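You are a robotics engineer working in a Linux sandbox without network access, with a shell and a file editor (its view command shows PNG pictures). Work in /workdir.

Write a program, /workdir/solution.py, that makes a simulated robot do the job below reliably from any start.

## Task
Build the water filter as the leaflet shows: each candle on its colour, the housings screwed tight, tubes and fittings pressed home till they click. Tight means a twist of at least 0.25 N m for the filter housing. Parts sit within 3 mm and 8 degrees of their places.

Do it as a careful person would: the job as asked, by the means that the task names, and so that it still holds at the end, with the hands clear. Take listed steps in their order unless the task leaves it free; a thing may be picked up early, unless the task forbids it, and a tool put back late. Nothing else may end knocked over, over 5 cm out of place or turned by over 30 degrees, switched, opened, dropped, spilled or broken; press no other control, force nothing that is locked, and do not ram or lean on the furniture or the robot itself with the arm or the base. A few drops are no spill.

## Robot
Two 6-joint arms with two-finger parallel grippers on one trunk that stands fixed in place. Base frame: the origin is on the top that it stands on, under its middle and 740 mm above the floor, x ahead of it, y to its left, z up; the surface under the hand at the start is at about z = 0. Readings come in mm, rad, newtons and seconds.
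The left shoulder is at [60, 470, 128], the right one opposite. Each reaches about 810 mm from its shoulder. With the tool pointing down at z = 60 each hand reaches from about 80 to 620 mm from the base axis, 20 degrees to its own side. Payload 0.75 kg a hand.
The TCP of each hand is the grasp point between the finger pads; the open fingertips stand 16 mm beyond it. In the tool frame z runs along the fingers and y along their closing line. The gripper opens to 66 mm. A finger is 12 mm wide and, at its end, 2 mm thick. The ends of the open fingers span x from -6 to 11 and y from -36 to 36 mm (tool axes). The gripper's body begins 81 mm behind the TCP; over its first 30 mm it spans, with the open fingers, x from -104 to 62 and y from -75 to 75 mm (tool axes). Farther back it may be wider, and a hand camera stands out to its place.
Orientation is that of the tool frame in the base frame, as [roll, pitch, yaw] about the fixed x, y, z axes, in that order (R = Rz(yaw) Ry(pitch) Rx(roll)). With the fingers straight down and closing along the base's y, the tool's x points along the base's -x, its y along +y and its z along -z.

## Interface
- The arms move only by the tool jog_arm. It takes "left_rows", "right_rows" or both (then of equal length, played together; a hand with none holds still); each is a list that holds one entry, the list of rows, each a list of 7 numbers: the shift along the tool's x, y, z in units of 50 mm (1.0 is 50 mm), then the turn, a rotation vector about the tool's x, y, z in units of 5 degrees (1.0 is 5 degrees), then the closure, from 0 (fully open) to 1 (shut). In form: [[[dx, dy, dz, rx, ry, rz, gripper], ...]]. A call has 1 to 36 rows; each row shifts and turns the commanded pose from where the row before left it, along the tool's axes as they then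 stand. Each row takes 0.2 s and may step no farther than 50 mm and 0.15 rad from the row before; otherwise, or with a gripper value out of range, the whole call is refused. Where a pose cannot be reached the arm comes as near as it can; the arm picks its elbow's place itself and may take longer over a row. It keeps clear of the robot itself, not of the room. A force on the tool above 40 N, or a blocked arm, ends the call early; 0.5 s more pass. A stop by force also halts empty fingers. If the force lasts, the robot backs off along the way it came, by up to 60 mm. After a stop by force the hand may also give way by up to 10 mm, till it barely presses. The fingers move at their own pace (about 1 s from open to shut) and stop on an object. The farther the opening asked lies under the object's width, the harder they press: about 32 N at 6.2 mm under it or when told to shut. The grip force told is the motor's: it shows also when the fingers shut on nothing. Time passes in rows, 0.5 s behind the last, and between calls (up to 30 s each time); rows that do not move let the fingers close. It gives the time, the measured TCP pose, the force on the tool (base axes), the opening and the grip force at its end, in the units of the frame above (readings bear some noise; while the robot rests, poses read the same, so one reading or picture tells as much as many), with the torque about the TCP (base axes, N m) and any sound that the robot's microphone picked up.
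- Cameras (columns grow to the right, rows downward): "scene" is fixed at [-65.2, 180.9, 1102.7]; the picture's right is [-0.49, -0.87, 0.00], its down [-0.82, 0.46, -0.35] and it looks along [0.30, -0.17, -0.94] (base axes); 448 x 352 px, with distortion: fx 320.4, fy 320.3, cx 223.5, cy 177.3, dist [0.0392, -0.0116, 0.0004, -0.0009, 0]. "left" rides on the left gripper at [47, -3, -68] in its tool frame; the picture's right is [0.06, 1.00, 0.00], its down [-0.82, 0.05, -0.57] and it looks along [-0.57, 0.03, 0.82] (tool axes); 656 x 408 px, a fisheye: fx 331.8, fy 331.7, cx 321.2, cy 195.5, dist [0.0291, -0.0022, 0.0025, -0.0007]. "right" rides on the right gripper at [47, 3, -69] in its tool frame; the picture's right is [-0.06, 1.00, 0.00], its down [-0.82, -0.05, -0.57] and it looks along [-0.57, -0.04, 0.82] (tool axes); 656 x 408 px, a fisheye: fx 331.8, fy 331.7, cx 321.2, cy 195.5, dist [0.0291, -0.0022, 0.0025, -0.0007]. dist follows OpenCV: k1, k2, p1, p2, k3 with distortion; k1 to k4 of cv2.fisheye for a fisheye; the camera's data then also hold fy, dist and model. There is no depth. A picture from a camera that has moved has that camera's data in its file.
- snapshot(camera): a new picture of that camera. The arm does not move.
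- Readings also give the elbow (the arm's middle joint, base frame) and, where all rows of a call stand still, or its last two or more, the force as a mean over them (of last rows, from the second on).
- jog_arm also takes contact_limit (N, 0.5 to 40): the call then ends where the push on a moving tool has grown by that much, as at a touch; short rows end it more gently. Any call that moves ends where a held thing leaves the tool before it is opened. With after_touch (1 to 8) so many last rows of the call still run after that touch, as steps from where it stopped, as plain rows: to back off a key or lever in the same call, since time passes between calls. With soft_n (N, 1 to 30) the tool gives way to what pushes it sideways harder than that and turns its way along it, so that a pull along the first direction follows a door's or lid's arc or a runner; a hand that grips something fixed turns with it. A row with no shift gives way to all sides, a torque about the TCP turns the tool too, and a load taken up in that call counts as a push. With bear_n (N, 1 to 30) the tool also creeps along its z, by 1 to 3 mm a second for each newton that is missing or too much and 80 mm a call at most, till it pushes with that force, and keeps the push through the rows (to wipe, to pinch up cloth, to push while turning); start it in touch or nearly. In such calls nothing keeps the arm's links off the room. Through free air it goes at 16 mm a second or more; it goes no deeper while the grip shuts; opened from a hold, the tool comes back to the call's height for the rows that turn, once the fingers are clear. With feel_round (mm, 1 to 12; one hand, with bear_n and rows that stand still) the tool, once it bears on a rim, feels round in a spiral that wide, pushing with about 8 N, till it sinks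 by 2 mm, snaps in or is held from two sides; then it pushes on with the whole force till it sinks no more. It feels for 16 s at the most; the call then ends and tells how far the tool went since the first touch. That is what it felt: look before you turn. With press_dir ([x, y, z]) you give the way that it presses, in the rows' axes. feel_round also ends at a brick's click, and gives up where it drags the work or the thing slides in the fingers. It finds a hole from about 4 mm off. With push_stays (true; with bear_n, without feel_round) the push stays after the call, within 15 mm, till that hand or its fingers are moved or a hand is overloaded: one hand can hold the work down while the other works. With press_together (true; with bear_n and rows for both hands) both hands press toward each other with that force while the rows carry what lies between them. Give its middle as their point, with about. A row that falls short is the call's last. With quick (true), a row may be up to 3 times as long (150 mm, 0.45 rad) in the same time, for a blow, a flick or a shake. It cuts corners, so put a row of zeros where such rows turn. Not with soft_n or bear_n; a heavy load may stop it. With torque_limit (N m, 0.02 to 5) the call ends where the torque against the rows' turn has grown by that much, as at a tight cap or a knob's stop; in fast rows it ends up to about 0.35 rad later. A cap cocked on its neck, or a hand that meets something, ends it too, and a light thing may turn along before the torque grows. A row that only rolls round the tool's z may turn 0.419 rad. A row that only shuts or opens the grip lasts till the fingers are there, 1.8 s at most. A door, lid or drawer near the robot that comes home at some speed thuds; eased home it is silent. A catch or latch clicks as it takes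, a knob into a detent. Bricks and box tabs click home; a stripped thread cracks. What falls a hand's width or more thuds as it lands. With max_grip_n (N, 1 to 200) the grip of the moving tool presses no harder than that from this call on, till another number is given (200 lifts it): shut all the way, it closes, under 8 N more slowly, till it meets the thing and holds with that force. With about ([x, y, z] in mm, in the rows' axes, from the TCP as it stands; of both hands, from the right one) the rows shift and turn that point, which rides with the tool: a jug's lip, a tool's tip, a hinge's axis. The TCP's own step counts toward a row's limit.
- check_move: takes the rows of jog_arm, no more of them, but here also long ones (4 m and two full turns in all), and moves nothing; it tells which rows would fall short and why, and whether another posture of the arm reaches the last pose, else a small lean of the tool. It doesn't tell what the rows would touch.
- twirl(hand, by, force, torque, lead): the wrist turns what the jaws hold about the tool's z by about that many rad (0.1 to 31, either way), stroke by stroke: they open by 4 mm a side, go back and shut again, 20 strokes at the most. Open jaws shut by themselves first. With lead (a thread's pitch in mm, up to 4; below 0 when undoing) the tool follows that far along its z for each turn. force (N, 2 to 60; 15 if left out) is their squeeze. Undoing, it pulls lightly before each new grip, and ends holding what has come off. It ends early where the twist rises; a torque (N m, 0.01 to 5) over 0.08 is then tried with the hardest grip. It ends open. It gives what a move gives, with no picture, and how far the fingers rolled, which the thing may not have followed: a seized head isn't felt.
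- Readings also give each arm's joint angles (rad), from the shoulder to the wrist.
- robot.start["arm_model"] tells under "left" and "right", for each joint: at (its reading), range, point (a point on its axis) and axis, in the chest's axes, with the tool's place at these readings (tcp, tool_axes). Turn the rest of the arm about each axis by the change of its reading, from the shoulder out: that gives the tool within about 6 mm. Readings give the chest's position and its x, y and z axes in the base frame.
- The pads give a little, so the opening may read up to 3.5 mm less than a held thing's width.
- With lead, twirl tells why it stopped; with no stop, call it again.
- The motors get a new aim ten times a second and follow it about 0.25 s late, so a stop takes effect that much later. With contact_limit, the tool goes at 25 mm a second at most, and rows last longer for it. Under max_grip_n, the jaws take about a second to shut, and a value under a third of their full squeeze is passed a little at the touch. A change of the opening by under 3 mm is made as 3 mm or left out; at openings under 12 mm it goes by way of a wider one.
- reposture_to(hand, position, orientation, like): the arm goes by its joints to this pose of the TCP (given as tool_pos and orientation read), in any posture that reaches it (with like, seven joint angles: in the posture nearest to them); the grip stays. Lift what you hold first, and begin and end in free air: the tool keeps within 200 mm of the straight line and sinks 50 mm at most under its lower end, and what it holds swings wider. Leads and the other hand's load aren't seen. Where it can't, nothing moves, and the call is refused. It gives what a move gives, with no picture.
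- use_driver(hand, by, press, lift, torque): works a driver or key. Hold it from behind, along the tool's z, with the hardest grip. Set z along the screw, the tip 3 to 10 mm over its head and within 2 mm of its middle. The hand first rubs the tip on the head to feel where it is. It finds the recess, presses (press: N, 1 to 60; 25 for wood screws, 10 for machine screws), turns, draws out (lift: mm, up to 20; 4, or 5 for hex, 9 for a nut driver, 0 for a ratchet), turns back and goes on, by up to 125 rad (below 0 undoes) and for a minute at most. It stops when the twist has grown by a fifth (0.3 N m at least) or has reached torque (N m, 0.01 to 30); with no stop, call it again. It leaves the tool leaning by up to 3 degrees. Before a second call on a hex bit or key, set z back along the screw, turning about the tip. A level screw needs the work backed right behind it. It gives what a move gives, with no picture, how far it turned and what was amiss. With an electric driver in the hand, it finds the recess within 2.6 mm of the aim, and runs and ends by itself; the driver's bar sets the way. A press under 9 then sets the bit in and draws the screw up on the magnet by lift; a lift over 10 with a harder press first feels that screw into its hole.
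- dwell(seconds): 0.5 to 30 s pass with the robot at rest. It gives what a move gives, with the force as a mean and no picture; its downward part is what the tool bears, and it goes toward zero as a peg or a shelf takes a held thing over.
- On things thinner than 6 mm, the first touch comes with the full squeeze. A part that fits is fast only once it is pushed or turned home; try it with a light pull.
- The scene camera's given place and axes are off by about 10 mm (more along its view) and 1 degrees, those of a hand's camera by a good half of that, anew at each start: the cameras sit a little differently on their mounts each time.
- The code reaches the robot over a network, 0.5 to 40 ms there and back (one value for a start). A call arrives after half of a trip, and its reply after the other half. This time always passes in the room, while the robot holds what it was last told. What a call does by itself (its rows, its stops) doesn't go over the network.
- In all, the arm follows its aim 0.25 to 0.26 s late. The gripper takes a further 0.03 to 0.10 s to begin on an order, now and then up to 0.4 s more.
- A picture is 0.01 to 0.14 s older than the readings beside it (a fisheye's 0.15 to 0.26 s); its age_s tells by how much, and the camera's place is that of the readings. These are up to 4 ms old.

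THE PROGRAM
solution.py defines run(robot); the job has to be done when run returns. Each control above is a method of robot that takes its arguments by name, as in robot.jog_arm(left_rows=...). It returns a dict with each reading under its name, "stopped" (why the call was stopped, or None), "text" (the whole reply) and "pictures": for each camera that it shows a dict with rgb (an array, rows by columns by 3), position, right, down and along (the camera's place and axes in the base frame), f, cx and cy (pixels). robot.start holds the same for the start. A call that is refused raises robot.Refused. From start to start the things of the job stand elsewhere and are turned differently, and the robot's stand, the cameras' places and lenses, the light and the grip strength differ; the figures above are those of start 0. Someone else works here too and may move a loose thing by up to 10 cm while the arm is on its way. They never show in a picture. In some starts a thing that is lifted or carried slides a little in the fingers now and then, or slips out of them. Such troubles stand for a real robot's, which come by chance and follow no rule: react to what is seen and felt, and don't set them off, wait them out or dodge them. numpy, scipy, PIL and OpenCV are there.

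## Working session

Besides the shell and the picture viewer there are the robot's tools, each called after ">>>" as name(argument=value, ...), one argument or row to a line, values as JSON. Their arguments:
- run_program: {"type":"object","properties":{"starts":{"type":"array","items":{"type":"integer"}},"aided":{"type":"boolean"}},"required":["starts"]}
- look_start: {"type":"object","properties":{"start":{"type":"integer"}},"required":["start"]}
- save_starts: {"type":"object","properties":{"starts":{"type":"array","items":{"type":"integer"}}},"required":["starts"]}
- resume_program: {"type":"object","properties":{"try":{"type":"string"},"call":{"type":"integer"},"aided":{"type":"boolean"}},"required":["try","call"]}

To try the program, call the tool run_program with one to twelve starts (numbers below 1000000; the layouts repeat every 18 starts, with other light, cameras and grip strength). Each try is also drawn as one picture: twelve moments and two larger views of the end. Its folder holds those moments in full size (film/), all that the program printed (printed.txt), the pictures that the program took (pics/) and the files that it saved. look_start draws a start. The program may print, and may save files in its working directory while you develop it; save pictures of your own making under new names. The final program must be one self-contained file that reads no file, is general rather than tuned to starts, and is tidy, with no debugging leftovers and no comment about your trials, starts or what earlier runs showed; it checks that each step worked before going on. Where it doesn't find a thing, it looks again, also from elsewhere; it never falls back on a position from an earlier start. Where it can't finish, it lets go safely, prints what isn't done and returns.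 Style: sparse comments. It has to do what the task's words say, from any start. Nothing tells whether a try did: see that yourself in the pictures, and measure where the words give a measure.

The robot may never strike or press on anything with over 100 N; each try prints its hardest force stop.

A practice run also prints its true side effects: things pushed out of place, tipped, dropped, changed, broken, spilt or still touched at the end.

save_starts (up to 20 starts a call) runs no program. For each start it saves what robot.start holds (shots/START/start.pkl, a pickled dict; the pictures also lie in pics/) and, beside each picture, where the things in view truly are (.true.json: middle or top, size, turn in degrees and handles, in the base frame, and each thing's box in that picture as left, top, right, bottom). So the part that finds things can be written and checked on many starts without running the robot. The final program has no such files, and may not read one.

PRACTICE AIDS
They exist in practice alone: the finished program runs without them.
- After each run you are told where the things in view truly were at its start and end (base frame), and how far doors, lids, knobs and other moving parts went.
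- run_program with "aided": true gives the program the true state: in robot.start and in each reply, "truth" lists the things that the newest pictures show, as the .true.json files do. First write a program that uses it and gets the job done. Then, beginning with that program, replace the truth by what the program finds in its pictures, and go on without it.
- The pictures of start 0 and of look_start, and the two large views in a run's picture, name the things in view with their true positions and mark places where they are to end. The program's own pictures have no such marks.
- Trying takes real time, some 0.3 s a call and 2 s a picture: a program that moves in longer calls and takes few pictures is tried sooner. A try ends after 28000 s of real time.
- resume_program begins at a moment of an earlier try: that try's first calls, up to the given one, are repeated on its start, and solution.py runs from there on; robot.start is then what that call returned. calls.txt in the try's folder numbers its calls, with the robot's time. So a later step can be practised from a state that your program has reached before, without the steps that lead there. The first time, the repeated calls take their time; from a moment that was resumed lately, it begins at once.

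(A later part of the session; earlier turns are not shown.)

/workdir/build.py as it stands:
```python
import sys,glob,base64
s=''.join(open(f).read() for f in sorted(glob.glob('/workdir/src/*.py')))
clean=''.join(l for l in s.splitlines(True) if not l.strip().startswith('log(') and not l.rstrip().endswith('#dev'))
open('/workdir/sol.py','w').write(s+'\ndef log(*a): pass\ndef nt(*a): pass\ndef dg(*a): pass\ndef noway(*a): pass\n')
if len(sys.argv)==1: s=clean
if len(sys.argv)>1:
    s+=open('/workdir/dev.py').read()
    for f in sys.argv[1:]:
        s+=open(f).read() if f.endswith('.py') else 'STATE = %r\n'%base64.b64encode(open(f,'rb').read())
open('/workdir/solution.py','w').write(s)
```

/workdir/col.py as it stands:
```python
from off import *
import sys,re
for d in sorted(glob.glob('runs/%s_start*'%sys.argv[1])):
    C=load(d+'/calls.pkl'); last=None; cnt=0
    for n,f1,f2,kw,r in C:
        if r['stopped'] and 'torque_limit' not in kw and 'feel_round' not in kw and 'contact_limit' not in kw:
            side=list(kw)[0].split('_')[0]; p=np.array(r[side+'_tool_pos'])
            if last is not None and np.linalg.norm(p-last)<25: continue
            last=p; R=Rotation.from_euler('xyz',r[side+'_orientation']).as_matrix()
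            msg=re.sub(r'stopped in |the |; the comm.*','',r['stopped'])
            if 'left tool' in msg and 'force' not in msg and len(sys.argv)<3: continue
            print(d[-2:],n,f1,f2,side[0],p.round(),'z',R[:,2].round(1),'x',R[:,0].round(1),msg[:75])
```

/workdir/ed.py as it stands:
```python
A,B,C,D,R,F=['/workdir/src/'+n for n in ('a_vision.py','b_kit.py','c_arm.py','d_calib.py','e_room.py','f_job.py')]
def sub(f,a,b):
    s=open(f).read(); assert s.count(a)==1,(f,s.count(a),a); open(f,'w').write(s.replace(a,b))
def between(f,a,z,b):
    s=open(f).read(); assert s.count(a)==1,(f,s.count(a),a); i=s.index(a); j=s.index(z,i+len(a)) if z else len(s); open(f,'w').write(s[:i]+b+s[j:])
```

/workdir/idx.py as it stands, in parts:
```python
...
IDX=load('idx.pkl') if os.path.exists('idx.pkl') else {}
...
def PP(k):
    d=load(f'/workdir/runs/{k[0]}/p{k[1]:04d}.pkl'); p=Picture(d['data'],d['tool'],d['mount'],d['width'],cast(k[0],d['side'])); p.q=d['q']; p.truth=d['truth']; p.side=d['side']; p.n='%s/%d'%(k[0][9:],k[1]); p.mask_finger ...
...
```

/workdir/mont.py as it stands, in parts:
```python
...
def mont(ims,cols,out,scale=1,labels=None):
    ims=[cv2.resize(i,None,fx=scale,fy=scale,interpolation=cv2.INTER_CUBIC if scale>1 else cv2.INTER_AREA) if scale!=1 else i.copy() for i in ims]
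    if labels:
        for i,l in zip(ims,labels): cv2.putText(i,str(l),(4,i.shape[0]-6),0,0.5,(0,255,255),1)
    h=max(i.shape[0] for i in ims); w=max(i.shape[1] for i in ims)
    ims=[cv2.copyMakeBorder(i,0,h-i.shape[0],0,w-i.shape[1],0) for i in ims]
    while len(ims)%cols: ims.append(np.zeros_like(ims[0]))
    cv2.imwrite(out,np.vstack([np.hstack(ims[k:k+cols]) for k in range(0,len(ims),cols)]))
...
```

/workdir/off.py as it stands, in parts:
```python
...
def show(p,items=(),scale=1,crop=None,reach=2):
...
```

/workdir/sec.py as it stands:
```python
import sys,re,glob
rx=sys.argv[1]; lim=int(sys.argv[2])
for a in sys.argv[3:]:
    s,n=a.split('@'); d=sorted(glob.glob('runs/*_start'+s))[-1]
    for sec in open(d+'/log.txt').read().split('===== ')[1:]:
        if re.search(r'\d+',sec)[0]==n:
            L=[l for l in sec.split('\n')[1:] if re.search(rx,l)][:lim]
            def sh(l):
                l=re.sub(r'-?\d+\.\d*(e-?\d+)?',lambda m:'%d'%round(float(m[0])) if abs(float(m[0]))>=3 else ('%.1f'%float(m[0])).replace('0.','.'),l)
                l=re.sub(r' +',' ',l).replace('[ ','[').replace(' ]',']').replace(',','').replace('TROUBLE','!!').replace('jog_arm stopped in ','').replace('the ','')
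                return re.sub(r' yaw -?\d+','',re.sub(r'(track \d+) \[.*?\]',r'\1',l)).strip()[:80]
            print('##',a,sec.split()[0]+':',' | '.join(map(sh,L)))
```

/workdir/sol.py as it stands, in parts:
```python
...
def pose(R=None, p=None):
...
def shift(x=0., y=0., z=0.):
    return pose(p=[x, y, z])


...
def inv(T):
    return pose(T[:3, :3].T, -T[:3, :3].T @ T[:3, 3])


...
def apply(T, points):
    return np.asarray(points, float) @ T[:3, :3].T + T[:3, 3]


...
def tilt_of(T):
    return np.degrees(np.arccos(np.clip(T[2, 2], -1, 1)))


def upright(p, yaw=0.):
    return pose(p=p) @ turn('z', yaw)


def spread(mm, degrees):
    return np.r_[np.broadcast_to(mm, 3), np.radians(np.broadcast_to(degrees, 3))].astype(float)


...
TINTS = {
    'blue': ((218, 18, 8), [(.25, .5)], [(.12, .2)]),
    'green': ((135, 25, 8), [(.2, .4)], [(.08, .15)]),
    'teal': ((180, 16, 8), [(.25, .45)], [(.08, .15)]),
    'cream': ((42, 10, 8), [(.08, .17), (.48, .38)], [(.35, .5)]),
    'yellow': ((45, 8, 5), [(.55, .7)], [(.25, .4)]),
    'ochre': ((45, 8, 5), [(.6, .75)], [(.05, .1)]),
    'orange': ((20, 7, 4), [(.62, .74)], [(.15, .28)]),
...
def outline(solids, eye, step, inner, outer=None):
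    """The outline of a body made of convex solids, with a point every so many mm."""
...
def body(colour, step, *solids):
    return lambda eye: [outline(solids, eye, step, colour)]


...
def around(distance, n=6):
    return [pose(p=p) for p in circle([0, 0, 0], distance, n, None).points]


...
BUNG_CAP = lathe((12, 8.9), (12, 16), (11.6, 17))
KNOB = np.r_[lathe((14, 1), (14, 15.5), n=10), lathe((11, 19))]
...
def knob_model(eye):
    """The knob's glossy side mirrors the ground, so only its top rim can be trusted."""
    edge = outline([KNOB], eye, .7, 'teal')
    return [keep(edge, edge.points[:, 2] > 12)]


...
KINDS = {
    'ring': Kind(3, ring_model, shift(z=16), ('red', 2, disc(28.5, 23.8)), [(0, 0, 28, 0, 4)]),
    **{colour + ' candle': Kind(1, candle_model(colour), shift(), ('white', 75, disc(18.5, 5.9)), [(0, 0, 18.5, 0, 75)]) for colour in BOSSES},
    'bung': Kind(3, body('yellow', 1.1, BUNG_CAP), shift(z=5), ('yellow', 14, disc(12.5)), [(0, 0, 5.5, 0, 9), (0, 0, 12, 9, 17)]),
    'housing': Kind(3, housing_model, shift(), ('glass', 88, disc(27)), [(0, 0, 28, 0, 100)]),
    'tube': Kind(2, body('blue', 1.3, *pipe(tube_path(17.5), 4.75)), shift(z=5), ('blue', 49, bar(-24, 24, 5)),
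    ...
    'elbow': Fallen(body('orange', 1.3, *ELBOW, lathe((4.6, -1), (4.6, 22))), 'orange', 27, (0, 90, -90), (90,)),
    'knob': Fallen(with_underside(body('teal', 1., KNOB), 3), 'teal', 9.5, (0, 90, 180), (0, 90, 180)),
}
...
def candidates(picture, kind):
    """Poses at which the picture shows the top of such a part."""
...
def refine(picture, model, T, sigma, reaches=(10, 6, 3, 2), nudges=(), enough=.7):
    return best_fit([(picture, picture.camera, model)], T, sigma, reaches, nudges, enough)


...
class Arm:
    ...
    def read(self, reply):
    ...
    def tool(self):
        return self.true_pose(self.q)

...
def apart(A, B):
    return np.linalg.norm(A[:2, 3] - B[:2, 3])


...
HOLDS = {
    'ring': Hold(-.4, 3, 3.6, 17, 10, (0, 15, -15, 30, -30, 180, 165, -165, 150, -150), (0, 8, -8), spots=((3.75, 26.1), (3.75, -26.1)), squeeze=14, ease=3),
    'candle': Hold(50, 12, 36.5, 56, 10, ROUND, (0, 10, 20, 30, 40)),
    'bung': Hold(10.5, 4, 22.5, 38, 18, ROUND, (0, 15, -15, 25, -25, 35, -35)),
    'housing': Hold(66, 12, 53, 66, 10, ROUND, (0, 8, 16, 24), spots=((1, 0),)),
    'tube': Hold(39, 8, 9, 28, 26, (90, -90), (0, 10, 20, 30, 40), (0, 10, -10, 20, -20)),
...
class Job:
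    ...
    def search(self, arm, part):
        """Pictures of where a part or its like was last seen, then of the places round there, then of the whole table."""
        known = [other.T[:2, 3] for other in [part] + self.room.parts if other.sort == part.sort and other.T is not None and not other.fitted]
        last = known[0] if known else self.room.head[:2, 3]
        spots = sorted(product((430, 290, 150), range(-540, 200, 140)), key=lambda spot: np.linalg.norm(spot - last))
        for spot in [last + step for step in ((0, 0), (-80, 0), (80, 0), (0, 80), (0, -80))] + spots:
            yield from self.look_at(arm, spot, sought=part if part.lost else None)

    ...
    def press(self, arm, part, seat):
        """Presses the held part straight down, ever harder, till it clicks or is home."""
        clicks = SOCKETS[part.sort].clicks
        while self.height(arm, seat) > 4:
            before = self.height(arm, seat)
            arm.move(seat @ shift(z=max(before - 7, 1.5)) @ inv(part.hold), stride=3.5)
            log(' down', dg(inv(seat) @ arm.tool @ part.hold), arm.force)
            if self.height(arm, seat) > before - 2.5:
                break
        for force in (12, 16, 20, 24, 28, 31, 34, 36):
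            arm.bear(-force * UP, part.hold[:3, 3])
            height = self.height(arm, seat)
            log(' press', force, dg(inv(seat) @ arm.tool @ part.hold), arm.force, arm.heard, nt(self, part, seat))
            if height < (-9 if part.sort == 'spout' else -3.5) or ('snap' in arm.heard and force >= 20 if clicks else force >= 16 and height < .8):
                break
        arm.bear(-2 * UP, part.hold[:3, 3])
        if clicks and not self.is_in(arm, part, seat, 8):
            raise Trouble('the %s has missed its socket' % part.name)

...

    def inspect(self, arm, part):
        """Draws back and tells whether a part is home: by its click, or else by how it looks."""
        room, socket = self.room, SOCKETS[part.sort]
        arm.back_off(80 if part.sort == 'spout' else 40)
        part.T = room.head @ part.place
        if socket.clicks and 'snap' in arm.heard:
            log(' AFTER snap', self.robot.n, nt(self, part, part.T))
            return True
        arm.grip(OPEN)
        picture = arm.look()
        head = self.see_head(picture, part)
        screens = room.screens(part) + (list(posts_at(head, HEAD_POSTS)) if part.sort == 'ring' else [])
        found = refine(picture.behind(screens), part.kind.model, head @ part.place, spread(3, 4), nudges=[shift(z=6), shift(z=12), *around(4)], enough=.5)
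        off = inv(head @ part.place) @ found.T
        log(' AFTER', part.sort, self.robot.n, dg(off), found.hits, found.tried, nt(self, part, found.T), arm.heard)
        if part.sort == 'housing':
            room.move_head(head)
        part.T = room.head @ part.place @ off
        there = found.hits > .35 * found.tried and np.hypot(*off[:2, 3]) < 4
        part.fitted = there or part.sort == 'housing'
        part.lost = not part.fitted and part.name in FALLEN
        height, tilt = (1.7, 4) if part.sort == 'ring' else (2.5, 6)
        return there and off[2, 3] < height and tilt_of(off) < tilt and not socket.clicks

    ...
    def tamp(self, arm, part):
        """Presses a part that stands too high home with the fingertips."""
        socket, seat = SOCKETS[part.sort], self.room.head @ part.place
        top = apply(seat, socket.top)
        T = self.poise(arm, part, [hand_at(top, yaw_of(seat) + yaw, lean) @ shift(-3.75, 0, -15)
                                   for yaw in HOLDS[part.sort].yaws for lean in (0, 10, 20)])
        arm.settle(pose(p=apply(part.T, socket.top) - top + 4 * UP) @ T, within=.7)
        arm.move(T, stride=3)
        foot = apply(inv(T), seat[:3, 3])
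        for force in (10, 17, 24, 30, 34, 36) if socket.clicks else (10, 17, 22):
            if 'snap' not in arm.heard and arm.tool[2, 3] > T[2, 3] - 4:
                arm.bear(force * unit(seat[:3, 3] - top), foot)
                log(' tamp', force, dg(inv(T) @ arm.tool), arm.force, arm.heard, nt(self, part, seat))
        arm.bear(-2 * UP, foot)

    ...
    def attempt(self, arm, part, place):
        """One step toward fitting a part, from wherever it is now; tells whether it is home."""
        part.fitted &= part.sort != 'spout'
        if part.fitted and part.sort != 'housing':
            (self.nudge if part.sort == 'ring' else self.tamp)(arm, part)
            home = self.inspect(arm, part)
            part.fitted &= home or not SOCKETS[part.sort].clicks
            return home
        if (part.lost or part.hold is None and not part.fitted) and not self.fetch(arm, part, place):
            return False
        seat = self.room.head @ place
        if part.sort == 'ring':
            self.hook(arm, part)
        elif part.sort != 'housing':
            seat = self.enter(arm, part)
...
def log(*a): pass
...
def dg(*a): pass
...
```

```bash
cd /workdir && cat > ra3.py <<'EOF'
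import sys,re,glob
import numpy as np
good=[];bad=[]
for f in sorted(glob.glob(f'runs/{sys.argv[1]}*/log.txt')):
    for sec in open(f).read().split('===== '):
        for l in sec.split('\n'):
            if l.startswith(' AFTER bung') and 'TRUE' in l:
                a=[float(x) for x in re.findall(r'-?\d+\.?\d*(?:e-\d+)?',l)]; t=np.hypot(*a[4:6])
                if a[11]<100: continue
                if a[12]<=129: good.append(a[3])
                else: bad.append('%s/%d%s z%.1f t%.0f r%.1f %.2f [%d %d t%d]'%(f.split('/')[1][9:],a[0],'*'*('lies' in sec),a[3],t,np.hypot(*a[1:3]),a[7]/a[8],*a[11:14]))
print(np.sort(good).round(1)); print(' | '.join(bad))
EOF
python3 ra3.py '02[89]'
```

```text
[-0.9 -0.8 -0.8 -0.7 -0.7 -0.6 -0.5 -0.4 -0.4 -0.3 -0.3 -0.2 -0.2 -0.2
 -0.2 -0.2 -0.2 -0.2 -0.2 -0.2 -0.1 -0.1 -0.1 -0.  -0.  -0.   0.   0.
  0.   0.   0.1  0.1  0.1  0.1  0.1  0.2  0.2  0.2  0.2  0.4  0.4  0.7
  1. ]
37/494 z7.7 t1 r5.7 0.77 [117 138 t9] | 37/525 z1.4 t2 r0.4 0.81 [110 132 t9] | 39/437 z1.4 t1 r1.1 0.86 [113 130 t1] | 40/381 z1.1 t2 r1.0 0.93 [111 132 t9] | 40/416 z1.1 t2 r0.9 0.94 [112 130 t2] | 43/415 z0.0 t0 r0.3 1.00 [111 130 t3] | 44/386 z0.4 t2 r0.6 0.81 [113 130 t0] | 45/331 z0.9 t0 r0.7 1.00 [111 130 t3] | 45/369 z-0.2 t0 r0.4 1.00 [111 130 t4] | 47/373 z0.7 t1 r0.4 0.99 [112 130 t2] | 51/559 z1.8 t0 r1.5 1.00 [113 131 t2] | 52/633 z1.6 t1 r0.3 1.00 [112 131 t4] | 52/670 z0.6 t0 r0.3 1.00 [111 131 t5] | 53/1033* z1.5 t3 r0.7 0.92 [111 131 t5] | 53/1168 z5.5 t2 r1.5 0.79 [108 146 t56] | 53/1189 z4.7 t1 r1.1 0.81 [108 145 t48] | 54/665 z1.6 t3 r1.2 0.98 [110 134 t13] | 55/617* z4.6 t3 r0.6 0.64 [111 144 t62] | 55/756* z1.2 t1 r0.7 0.88 [111 130 t5] | 55/1080 z1.9 t2 r0.7 0.81 [114 131 t0] | 57/616* z9.8 t1 r8.2 0.80 [110 146 t54] | 58/656* z0.9 t0 r0.2 0.87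 [112 130 t3]
```

```bash
cd /workdir && f(){ grep -B$3 "AFTER bung $2" runs/028_start$1/log.txt | grep -v "^ head" | sed -E 's/([0-9]\.[0-9])[0-9]+/\1/g; s/\.0\b//g; s/  */ /g; s/ yaw.*//; s/,//g' | cut -c1-130; }; f 37 525 32; echo; f 40 381 15
```

```text
 hand 469 [-3.9 -0.2 5.7 0 -2.5 0] 27 47
 over 477 [ 0.7 -2.1 10.2 -0.6 0 -0.3] TRUE [288 -176] z[126 144] tilt 2
 in [-2.8 -0 2.5 -0.2 0.4 -0. ] [1.1 1.4 4.9]
 hand 480 [-1.8 -0.2 -1.5 0 8.8 0] 34 46
 seen [-3.5 -1.7 3.6 -7.8 4.8 0] TRUE [285 -174] z[119 137] tilt 2
 press 12 [-3.5 -1.7 3.6 -7.7 4.7 0] [ 1.8 2.1 11.3] TRUE [285 -173] z[119 137] tilt 2
 press 16 [-3.4 -1.7 3.5 -7.7 4.7 0.2] [-3. -3.6 11.9] TRUE [285 -173] z[119 137] tilt 2
 press 20 [-4.4 -3.5 3.4 -8.2 5.1 0.2] [ 0.2 0.1 19. ] TRUE [284 -175] z[119 136] tilt 1
 press 24 [-4.3 -3.3 3.3 -8.1 5.1 0.2] [ 2.7 4. 23. ] TRUE [284 -175] z[119 136] tilt 1
 press 28 [-4.2 -2.6 2.8 -7.9 5 0.2 ] [ 0.7 -0.6 27.1] TRUE [285 -174] z[119 136] tilt 0
 press 31 [-4.2 -2.6 2.4 -8 4.7 0.5] [-1.3 -0.2 29.1] TRUE [285 -174] z[119 136] tilt 0
 press 34 [-4.5 -2.8 1.5 -8.2 4.8 0.5] [ 2.4 3. 32.7] TRUE [284 -174] z[119 136] tilt 0
 press 36 [-4.3 -2.9 -0.3 -8.5 4.8 0.6] [-0.6 1.1 32.2] TRUE [284 -174] z[119 136] tilt 0
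 AFTER bung 494 [-4.9 -2.8 7.6 0.9 0.8 -0.4] 54 70 TRUE [285 -174] z[117 138] tilt 9
 confirm 497 [-0.2 1.6 -0.6 -1.2 1.4 -0.3] 63 70
 plan ('right' 60 45 0 0 (3.7 0) 0.9 6)
 track 500 [-0 -1 0.3 -0. 0 -0. ] 61 70
 track 503 [ 0.3 -0.2 0.2 -0 0 -0. ] 55 70
 at [-0.2 -0.2 0 0.1 -0 -0.1]
 width 22.1 31.4
 hand 510 [ 0.1 -0 -0.2 -0. 0.7 -0] 38 45
 over 513 [-0 -0.2 11.3 -0.2 -0.4 -0] TRUE [290 -172] z[121 141] tilt 6
 in [-1.4 -1.5 6.9 -0.2 0 -0.1] [1.2 1.2 4.2]
 hand 516 [-0.1 0 0 -0 0.2 -0] 35 45
 seen [-1.4 -1.5 6.9 -0.4 0.1 -0.1] TRUE [288 -173] z[117 137] tilt 6
 down [-0 1.2 6.2 0.5 -0.1 -0.1 ] [-0.2 1.5 7.7]
 press 12 [ 0.3 1.8 2 0.5 -0.1 -0] [-1.9 -0.9 6.5] TRUE [290 -171] z[112 133] tilt 8
 press 16 [ 0.2 1.2 0.6 0.5 0.3 -0.2] [-0.5 0.1 12.5] TRUE [290 -171] z[111 132] tilt 8
 AFTER bung 525 [-0.1 0.3 1.4 -1.9 1.3 -0.3] 57 70 TRUE [290 -171] z[110 132] tilt 9

 at [ 1 -0.5 -0.4 -0 -0.2 -0.2]
 width 22.4 27.8
 hand 365 [-0.8 -0.2 1 0 -1.1 0] 35 46
 over 366 [-0.2 -0.3 12.1 0.3 -0.2 -0.2] TRUE [302 -175] z[124 141] tilt 0
 in [-0.7 -1.9 6.8 -0.1 0 0] [-0.2 3.1 6.4]
 hand 369 [-0.7 -0.1 1.1 0 -0.7 0] 43 47
 seen [-0.2 -1.4 5.5 0.4 -0.3 -0. ] TRUE [301 -176] z[119 136] tilt 1
 down [-0.1 -1.1 5.5 0.1 -0.2 0.1] [-7.2 -8.4 7.8]
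 press 12 [-2.8 -6.1 5.8 -1.4 0.6 0.1] [-2.9 -3.9 9.5] TRUE [298 -180] z[119 137] tilt 3
 press 16 [-2.9 -6.5 5.8 -1.5 0.7 0.1] [ 3.2 3.5 16. ] TRUE [297 -180] z[119 137] tilt 3
 press 20 [-2.1 -4.5 5.6 -0.9 0.4 -0] [ 2.4 2.7 21.2] TRUE [299 -178] z[119 137] tilt 3
 press 24 [-0.5 -1.9 5.3 -0.3 0.1 -0.1] [-2.8 -3.9 19.1] TRUE [301 -176] z[118 137] tilt 2
 press 28 [-0.2 -2 0.3 -0.7 0.2 -0] [ 5. 6.4 15.4] TRUE [300 -177] z[112 137] tilt 17
 AFTER bung 381 [-0.3 0.9 1 -1.2 1.5 -0.1] 65 70 TRUE [303 -174] z[111 132] tilt 9
```

```bash
cd /workdir && cat rs.py | head -40; ls runs/028_start40 | grep -v "^[ps][0-9]"; cat > fin.py <<'EOF'
from idx import *
import sys
MID={'ring':32,'candle':81.5,'bung':119.5,'housing':84,'tube':57,'gauge':51,'elbow':51}
for run in sorted({k[0] for k in IDX if k[0].startswith(sys.argv[1])}):
    last={}
    for k in sorted(k for k in IDX if k[0]==run):
        for t in IDX[k]['truth']:
            s=next((s for s in ('bung','ring','candle','housing','tube','gauge','elbow') if s in t['name']),None)
            if s and abs(np.mean(t['foot_top_z'])-MID[s])<9:
                key=next((q for q in last if q[0]==s and np.hypot(q[1]-t['centre'][0],q[2]-t['centre'][1])<30),(s,*t['centre'][:2])); last[key]=(k[1],t)
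    print(run[9:],len(last),' '.join('%s@%d dz%.1f t%d'%(q[0],n,np.mean(t['foot_top_z'])-MID[q[0]],t['tilt']) for q,(n,t) in last.items() if abs(np.mean(t['foot_top_z'])-MID[q[0]])>1 or 3<t['tilt']<177))
EOF
python3 fin.py 028
```

```text
import sys,glob,re
for d in sorted(glob.glob('runs/%s*'%sys.argv[1]),key=lambda d:int(d.split('start')[1])):
    L=open(d+'/log.txt').read(); out=[]
    for sec in L.split('===== ')[1:]:
        name=re.match(r'[a-z ]+',sec)[0].strip(); n=re.search(r'\d+',sec)[0]
        tr=re.findall(r'TROUBLE (\d+) (.*)',sec); fl='FAILED' in sec
        x={k:sec.count(' '+k+' ') for k in ('over','felt','nudge','AFTER')}
        bits=[]
        if x['over']>1: bits.append('over%d'%x['over'])
        if x['AFTER']>1: bits.append('go%d'%x['AFTER'])
        bits+=['%s:%s'%(a,b.replace('the ','').replace(name,'')[:22]) for a,b in tr]
        if 'left the tool' in sec: bits.append('DROP')
        if fl: bits.append('**FAILED**')
        if 'Traceback' in sec: bits.append('TRACEBACK')
        if bits: out.append('%s@%s[%s]'%(name.split()[-1],n,' '.join(bits)))
    print(d.split('start')[1],' '.join(out))
calls.pkl
calls.txt
film
film.png
log.txt
pics
printed.txt
solution.py
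37 16 bung@1073 dz1.5 t0
38 16 
39 14 
40 16 
41 16 tube@737 dz7.0 t31
42 13 
43 16 
44 16 
45 16 bung@878 dz1.5 t2 bung@878 dz1.0 t4
46 15 
47 16 bung@890 dz1.5 t2
48 16 
```

```bash
cd /workdir && cat > e9.py <<'EOF'
from ed import *
sub(F,"        height, tilt = (1.7, 4) if part.sort == 'ring' else (2.5, 6)\n        return there and off[2, 3] < height and tilt_of(off) < tilt and not socket.clicks",
"        height, tilt = {'ring': (1.7, 4), 'bung': (1., 6)}.get(part.sort, (2., 6))\n        return there and off[2, 3] < height + leeway and tilt_of(off) < tilt and not socket.clicks")
sub(F,"def inspect(self, arm, part):","def inspect(self, arm, part, leeway=0.):")
sub(F,"            home = self.inspect(arm, part)\n","            home = self.inspect(arm, part, .9 * (part.sort != 'ring'))\n")
sub(F,"force >= 16 and height < .8","force >= 24 and height < .8")
sub(F,"else (10, 17, 22):","else (10, 17, 24, 30):")
EOF
python3 e9.py && python3 build.py exp.py && cat > t20.py <<'EOF'
from idx import *
import re
from multiprocessing import Pool
ev=[]
for d in sorted(glob.glob('runs/02[89]_start*')):
    for sec in open(d+'/log.txt').read().split('===== bung')[1:]:
        sec=sec.split('=====')[0]; m=re.search(r' hand (\d+)',sec); l=re.search(r"plan \('right', \S+ (\S+),|lean (\d+)",sec)
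        if m and 'lies' not in sec: ev.append((d[5:],int(m[1])))
def one(k):
    p=PP(k); out=[]
    for col in ('yellow','ochre'):
        M=body(col,1.1,BUNG_CAP); T=pose(p=apply(p.tool,[3.75,0,11])-[0,0,15])
        f=refine(p,M,T,spread(2,1.5),(16,10,6,3,2),around(3),.75); out.append((f.hits/max(f.tried,1),dg(inv(T)@f.T),f.T,M))
    return k,out[0][:2],out[1][:2],show(p,[out[1][2:]],1.5,(T[:3,3]+[0,0,14],70))
R=Pool(2).map(one,ev)
print(np.percentile([r[1][0] for r in R],[0,10,50]),np.percentile([r[2][0] for r in R],[0,10,50]))
print(np.std([r[1][1] for r in R],0),np.std([r[2][1] for r in R],0))
R.sort(key=lambda r:r[1][0]); mont([r[3] for r in R[:5]],5,'v/a.png')
EOF
OMP_NUM_THREADS=1 python3 t20.py
```

```text
[0.24 0.59 0.85] [0.17 0.55 0.7 ]
[1.06 0.79 1.44 0.29 0.39 0.07] [1.17 0.86 1.56 0.34 0.43 0.06]
```

View /workdir/v/a.png

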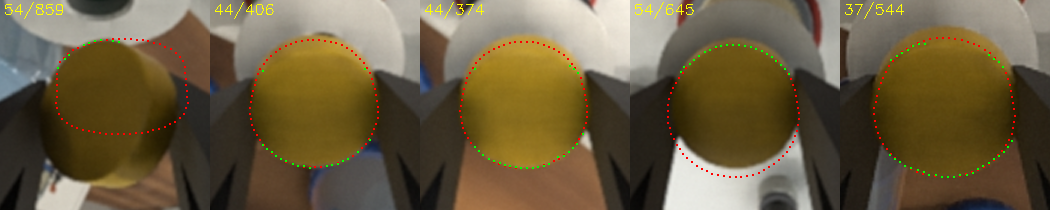

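```bash
cd /workdir && python3 - <<'EOF'
s=open('t20.py').read()
s=s.replace("for col in ('yellow','ochre'):","for col in COLS:").replace("def one(k):","""TINTS['a']=((45,8,5),[(.4,.55)],[(.05,.1)]); TINTS['b']=((45,9,5),[(.3,.45)],[(.05,.1)]); TINTS['c']=((45,8,5),[(.48,.62)],[(.05,.1)]); COLS=('yellow','ochre','c','b','a')
def one(k):""")
s=s[:s.index("    return k,")]+"""    return k,[o[:2] for o in out],show(p,[out[-1][2:]],1.5,(T[:3,3]+[0,0,14],70))
R=Pool(2).map(one,ev)
for i,c in enumerate(COLS): print(c,np.percentile([r[1][i][0] for r in R],[5,10,25,50]),np.std([r[1][i][1] for r in R],0)[:3],np.median([r[1][i][1] for r in R],0)[:3])
R.sort(key=lambda r:r[1][-1][0]); mont([r[2] for r in R[:5]],5,'v/a.png')
"""
open('t20.py','w').write(s)
EOF
OMP_NUM_THREADS=1 python3 t20.py; python3 sec.py 'plan|width|hand|rolled|over|at |track' 9 54@$(grep "===== bung" runs/029_start54/log.txt | head -1 | cut -d' ' -f3)
```

```text
yellow [0.48 0.59 0.75 0.85] [1.06 0.79 1.44] [ 0.64  0.28 -1.34]
ochre [0.46 0.55 0.65 0.7 ] [1.17 0.86 1.56] [ 0.77  0.47 -1.47]
c [0.83 0.87 0.93 0.98] [1.01 0.69 1.47] [ 0.55  0.27 -1.05]
b [0.91 0.96 0.98 1.  ] [0.67 0.66 1.14] [ 0.53  0.2  -0.89]
a [0.87 0.94 0.98 1.  ] [0.74 0.75 1.24] [ 0.55  0.26 -0.98]
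## 54@627 bung: plan right 13 lean 15 from [-.1 -.2 -1.0] to [.2 -.1 -1.0] 22 | track 635 69 69 | track 638 64 70 | at [-.5 -.1 .4 .3 -.1 -.1] [.8 .2 4] | width 23 31 | rolled 645 [2.7 -.4 4 .4 -43 2.9] 30 47 not 23 | hand 645 [2.7 -.4 4 .4 -43 2.9] 30 47 | over 649 [.5 -.5 11 .1 .1 -.1] TRUE [310 -81] z[117 152] tilt 43 | hand 652 [.2 .3 .6 -.0 -.5 -.1] 39 46
```

View /workdir/v/a.png

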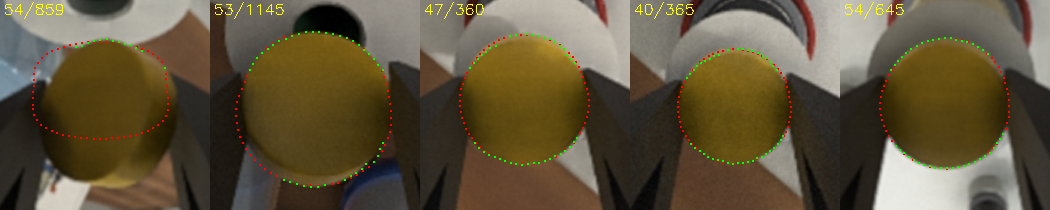

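```bash
cd /workdir && python3 - <<'EOF'
from ed import *
sub(A,"'ochre': ((45, 8, 5), [(.6, .75)], [(.05, .1)])","'ochre': ((45, 9, 5), [(.3, .45)], [(.05, .1)])")
sub(B,"body('yellow', 1.1, BUNG_CAP)","body('ochre', 1.1, BUNG_CAP)")
EOF
python3 build.py exp.py; cat > hd.py <<'EOF'
import sys,re,glob
import numpy as np
D={}
for f in sorted(glob.glob(f'runs/{sys.argv[1]}*/log.txt')):
    for sec in open(f).read().split('===== ')[1:]:
        sort=re.match(r'[a-z ]+',sec)[0].split()[-1]; sec=re.split('FORCED|left the tool|lies',sec)[0]
        for l in sec.split('\n'):
            for w in ('hand','track'):
              if l.startswith(' %s '%w):
                a=[float(x) for x in re.findall(r'-?\d+\.?\d*(?:e[-+]\d+)?',l)]; D.setdefault((sort,w),[]).append((f.split('/')[1][9:],*a))
for (s,w),L in sorted(D.items()):
    r=np.array([l[8]/max(l[9],1) for l in L])
    big=[l for l in L if w=='hand' and (np.linalg.norm(l[2:5])>3.5 or np.linalg.norm(l[5:8])>7)]
    print(s,w,len(L),np.percentile(r,[2,10,50]).round(2),len(big),' '.join('%s/%d[%.0f %.0f %.0f %.0f %.0f %.0f]%d/%d'%l for l in big[:6]))
EOF
python3 hd.py '02[89]'
```

```text
bung hand 115 [0.53 0.6  0.85] 7 37/469[-4 -0 6 0 -3 0]27/47 37/480[-2 -0 -2 0 9 0]34/46 44/378[-4 -0 6 0 -2 0]29/48 53/1145[-4 -0 6 0 2 0]43/50 54/645[3 -0 4 0 -43 3]30/47 54/859[3 5 -6 47 -19 -13]26/46
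bung track 162 [0.15 0.34 0.93] 0 
candle hand 114 [0.67 0.71 0.79] 0 
candle track 144 [0.7  0.74 0.83] 0 
elbow hand 30 [0.73 0.79 0.87] 4 38/773[-0 0 -0 0 -10 0]54/64 43/867[-2 -0 -2 -0 -10 -0]75/83 44/848[-1 0 -2 0 -9 0]73/84 47/825[0 0 -3 0 -9 0]64/87
elbow track 44 [0.67 0.71 0.78] 0 
gauge hand 36 [0.95 0.98 0.99] 0 
gauge track 44 [0.92 0.92 0.95] 0 
housing hand 122 [0.7  0.74 0.81] 3 45/589[-3 -1 -2 0 -0 0]78/100 46/736[-1 -0 5 0 2 0]67/88 51/789[3 0 -1 -0 -3 -0]82/101
housing track 141 [0.63 0.69 0.8 ] 0 
knob hand 39 [0.22 0.57 0.79] 3 39/965[1 0 1 -0 -10 0]14/65 44/929[-1 -0 1 0 8 0]47/60 45/869[-2 -0 3 0 -0 0]45/57
knob track 49 [0.08 0.47 0.79] 0 
ring hand 57 [0.95 0.97 0.98] 0 
ring track 160 [0.23 0.56 0.98] 0 
slide track 18 [0.83 0.9  0.98] 0 
spout hand 46 [0.69 0.77 0.89] 12 38/787[2 -0 -4 -0 -3 0]121/126 39/927[1 0 -5 1 -2 -1]124/126 41/937[1 -0 -3 -0 -0 0]108/116 44/867[3 -0 -4 -0 -4 0]110/118 45/830[2 -0 -4 -0 -2 0]97/106 46/1063[2 0 -3 0 0 -1]103/110
spout track 86 [0.72 0.79 0.91] 0 
tube hand 69 [0.24 0.3  0.81] 13 38/671[-4 -0 1 1 -3 -1]103/133 41/659[-2 -0 -1 0 -10 0]77/134 41/671[3 -1 0 0 -34 -1]32/107 41/675[-0 -0 -3 -0 -11 0]34/114 41/686[-1 -1 -2 0 -13 0]35/113 41/692[-0 -1 -3 0 -13 -0]30/116
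tube track 94 [0.72 0.8  0.92] 0 
```

```bash
cd /workdir && cat > t21.py <<'EOF'
from idx import *
import re,sys
from multiprocessing import Pool
V={'knob':('teal',[((180,16,8),[(.25,.45)],[(.08,.15)]),((180,22,10),[(.15,.3)],[(.04,.08)]),((178,30,15),[(.1,.22)],[(.04,.08)]),((180,16,8),[(.25,.45)],[(.03,.06)])]),
'tube':('blue',[((218,18,8),[(.25,.5)],[(.12,.2)]),((218,18,8),[(.25,.5)],[(.04,.08)]),((218,22,10),[(.18,.35)],[(.06,.12)])]),
'elbow':('amber',[((20,11,5),[(.4,.6)],[(.12,.22)]),((20,11,5),[(.4,.6)],[(.05,.1)]),((20,11,5),[(.3,.45)],[(.05,.1)])])}
def one(a):
    name,k,w=a; p=PP(k); K=KINDS[name]; col,vs=V[name]; TINTS[col]=vs[0]; M=K.whole or K.model if w=='hand' else K.model
    if w=='track':
        Ts=sorted(candidates(p,K),key=lambda T:apart(T,p.tool@shift(z=30)))[:1]
        if not Ts: return None
        f=refine(p,M,Ts[0],spread((8,8,1),(.3,.3,10)),(16,10,6,3,2),K.nudges,.8)
    else:
        h=HOLDS[name]; yaw=np.degrees(np.arctan2(p.tool[1,1],p.tool[0,1]))
        f=max((refine(p,M,upright(apply(p.tool,[3.75,0,15-h.bite])-[0,0,h.low+h.bite],yaw+y),spread(3,3),(24,16,10,6,3,2),around(3),.75) for y in (0,180,18)),key=lambda f:f.hits)
    out=[]
    for v in vs:
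        TINTS[col]=v; g=refine(p,M,f.T,spread((2,2,.5),.5),(16,10,6,3,2)); out.append(g.hits/max(g.tried,1))
    return out
for name in V:
  for w in ('track','hand'):
    ev=[]
    for d in sorted(glob.glob('runs/02[89]_start*')):
        for sec in open(d+'/log.txt').read().split('===== '+name)[1:]:
            sec=re.split('=====|FORCED|lies',sec)[0]; ev+=[(name,(d[5:],int(n)),w) for n in re.findall(r' %s (\d+)'%w,sec)[:2]]
    R=np.array([r for r in Pool(2).map(one,ev) if r]); print(name,w,len(R),*np.percentile(R,[3,10,50],axis=0).T)
EOF
OMP_NUM_THREADS=1 python3 t21.py
```

```text
knob track 43 [0.23 0.72 0.94] [0.51 0.79 0.99] [0.68 0.78 1.  ] [0.23 0.72 0.94]
knob hand 32 [0.35 0.61 0.91] [0.6  0.64 0.97] [0.44 0.57 0.98] [0.35 0.61 0.91]
tube track 94 [0.23 0.8  0.93] [0.23 0.8  0.93] [0.21 0.82 0.92]
tube hand 60 [0.66 0.71 0.83] [0.66 0.71 0.83] [0.65 0.69 0.88]
elbow track 44 [0.46 0.51 0.76] [0.45 0.48 0.76] [0.39 0.46 0.76]
elbow hand 30 [0.77 0.78 0.88] [0.77 0.79 0.88] [0.79 0.8  0.89]
```

```bash
cd /workdir && python3 - <<'EOF'
from ed import *
sub(A,"    'cream': ((42","    'petrol': ((180, 22, 10), [(.15, .3)], [(.04, .08)]),\n    'cream': ((42")
sub(B,"outline([KNOB], eye, .7, 'teal')","outline([KNOB], eye, .7, 'petrol')")
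sub(B,"body('teal', 1., KNOB)","body('petrol', 1., KNOB)")
EOF
python3 build.py exp.py; cat smoke.py | head -50; (OMP_NUM_THREADS=1 timeout 550 python3 smoke.py 1 0.05 0 0.1 2>&1 | tail -8) & (OMP_NUM_THREADS=1 timeout 550 python3 smoke.py 2 0.05 12 0.3 2>&1 | tail -8); wait
```

```text
import sys,random,collections
from off import *
import sol
random.seed(int(sys.argv[1])); BAD=float(sys.argv[2])
J=job('runs/024_start8/s0061.pkl'); R=J.room; calls=collections.Counter()
class Pic:
    n=0; camera=np.eye(4)
    def behind(s,p): return s
def jog(a,rows,**o):
    T=a.chain(a.q)[0]; J.robot.n+=1
    for r in rows:
        assert np.linalg.norm(r[:3])<=1 and (np.linalg.norm(r[3:6])*5<=8.6 or abs(r[5])*5<24) and 0<=r[6]<=1,r
        T=T@from_vec(np.array(r[:6])*spread(50,5))
    q=a.solve(T,getattr(a,'want',a.q)); a.q=a.want=q
    p=J.loads[a]; a.width=max(66*(1-rows[-1][6]),(p.width if not getattr(p,'gone',0) else 0) if p else 53 if sys._getframe(2).f_code.co_name=='screw' else 0)
    a.force=np.zeros(3); a.torque=np.array([0,0,random.random()]); a.reply={'stopped':'x' if 'torque_limit' in o and random.random()<.5 else None,a.side+'_finger_force':0}
    if sys._getframe(1).f_code.co_name=='bear' and random.random()<.15: a.heard+='snap'
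    return a.reply
dr=Arm.drive
def drive(a,goals,*x,**k): a.want=goals[-1]; a.slack=0*a.slack; return dr(a,goals,*x,**k)
sol.PLAY=0*sol.PLAY
Arm.jog=jog; Arm.drive=drive; Arm.look=lambda a:Pic(); Arm.may_go=lambda a,T:True
def refine(p,m,T,*a,**k):
    f=sys._getframe(1).f_code.co_name; calls[f]+=1; m(np.array([60.,20,150]))
    if f=='inspect' and random.random()<.4: T=T@shift(z=5)@turn('x',10)
    return Fit(T,10 if random.random()<BAD else 100,120)
sol.refine=refine; R.update=lambda p:[q for q in R.parts if random.random()>BAD]
sol.log=lambda *a: print(*a,end=' | ') if 'TROUBLE' in a[0] or '===' in a[0] else None
for a in (J.right,J.left): a.q=a.joints_for(hand_at([280,np.sign(a.points[0,1])*400,260])); a.heard=''
J.prepare=lambda:None; J.robot.Refused=KeyboardInterrupt; sol.Job=lambda r:J
for name,place in STEPS[:int(sys.argv[3])]:
    p=next(p for p in R.parts if p.name==name and not p.done); p.done=p.fitted=True; p.place=place; p.T=R.head@place
del sol.STEPS[:int(sys.argv[3])]

tv=sol.travel; dropped=set()
def travel(room,arm,goal,part=None):
    try: tv(room,arm,goal,part)
    except Trouble:
        pickle.dump((arm.side,arm.q,goal,room.parts.index(part) if part else None,[{k:v for k,v in vars(p).items() if k not in('kind','model')} for p in room.parts],arm.width),open('noway%s.pkl'%sys.argv[1],'wb')); raise
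    if part and part.name in FALLEN and part not in dropped and random.random()<float(sys.argv[4]):
        dropped.add(part); part.gone=1; T=upright([random.uniform(150,230),random.uniform(-250,60),0],random.uniform(0,360))@turn('y',random.choice(FALLEN[part.name].tilts))
        part.truly=shift(z=-part.lowest(T))@T; raise Trouble('drop')
sol.travel=travel
lg=Job.let_go
def let_go(s,a): p=s.loads[a]; lg(s,a); p.truly=p.T
Job.let_go=let_go
def sf(p,part): part.gone=0; return [Fit(getattr(part,'truly',part.T),100,120)]
R.sight_fallen=sf; R.pin_down=lambda ps,part: sf(0,part)[0]; R.map_ground=lambda *a:None; R.ground[:]=0; R.ground.flat[R.on_plate(CELLS.reshape(-1,3))]=30; R.ground[CELLS[...,0]>360]=22
sol.log=lambda *a: print(*[round(v) if isinstance(v,float) and v<1e9 else v for v in a[:3]],end=' | ') if a[0] in(' TROUBLE','=====',' relay?',' plan') else None
sol.dg=dg; sol.run(J.robot); print(calls)
===== tube 0 |  plan right 6 |  TROUBLE 2 the tube is not where it was |  plan right 8 |  TROUBLE 20 the tube has missed its socket |  TROUBLE 31 the tube has missed its socket |  TROUBLE 34 drop |  plan right 5 |  TROUBLE 56 the tube has missed its socket | ===== tube 69 |  plan right 3 |  TROUBLE 76 drop |  plan right 3 | ===== gauge 108 |  plan left 3 |  TROUBLE 116 drop |  plan right 9 |  TROUBLE 139 the gauge has missed its socket |  TROUBLE 150 the gauge has missed its socket |  TROUBLE 161 the gauge has missed its socket |  TROUBLE 172 the gauge has missed its socket |  TROUBLE 183 the gauge has missed its socket |  TROUBLE 194 the gauge has missed its socket |  TROUBLE 205 the gauge has missed its socket |  plan left 7 |  plan right 7 | ===== elbow 236 |  plan left 4 |  TROUBLE 251 the elbow has missed its socket | ===== spout 264 |  TROUBLE 276 the spout has missed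 its socket | ===== knob 291 |  plan right 3 | The water filter is built.
Counter({'see_hold': 52, 'track': 21, 'see_head': 20, 'inspect': 1, 'confirm': 1})
===== ring 0 |  plan right 1 |  TROUBLE 2 the ring is not where it was |  plan right 1 | ===== ring 19 |  plan right 1 |  TROUBLE 26 drop |  plan right 9 |  TROUBLE 47 the head is not where it was | ===== ring 75 |  plan right 11 | ===== cream candle 101 |  plan right 1 |  TROUBLE 108 drop |  plan right 17 |  TROUBLE 131 the head is not where it was | ===== black candle 152 |  plan right 6 | ===== green candle 169 |  plan right 1 |  plan right 5 | ===== bung 193 |  plan right 10 | ===== bung 209 |  plan right 5 |  TROUBLE 212 the bung is not where it was |  plan right 5 | ===== bung 231 |  plan right 5 |  TROUBLE 239 drop |  plan right 8 |  TROUBLE 252 the head is not where it was | ===== housing 265 |  plan right 1 |  TROUBLE 277 the head is not where it was | ===== housing 317 |  plan right 0 | ===== housing 357 |  plan right 0 | ===== tube 380 |  plan right 6 |  TROUBLE 395 the tube has missed its socket |  TROUBLE 406 the tube has missed its socket |  TROUBLE 417 the tube has missed its socket |  TROUBLE 428 the tube has missed its socket |  TROUBLE 439 the tube has missed its socket |  TROUBLE 443 the head is not where it was | ===== tube 457 |  plan right 3 |  TROUBLE 472 the tube has missed its socket | ===== gauge 485 |  plan left 3 |  TROUBLE 500 the gauge has missed its socket |  TROUBLE 510 the gauge has missed its socket |  TROUBLE 513 drop |  plan right 10 |  plan left 7 |  plan right 7 | ===== elbow 555 |  plan left 4 | ===== spout 572 | ===== knob 586 |  plan right 3 |  TROUBLE 593 drop |  plan right 6 |  TROUBLE 614 the knob has missed its socket | The water filter is built.
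Counter({'see_hold': 68, 'see_head': 58, 'track': 53, 'inspect': 17, 'find_head_again': 5, 'confirm': 1})
```

```bash
cd /workdir && python3 build.py exp.py && cp -r src src_030
```

```text
(no output)
```

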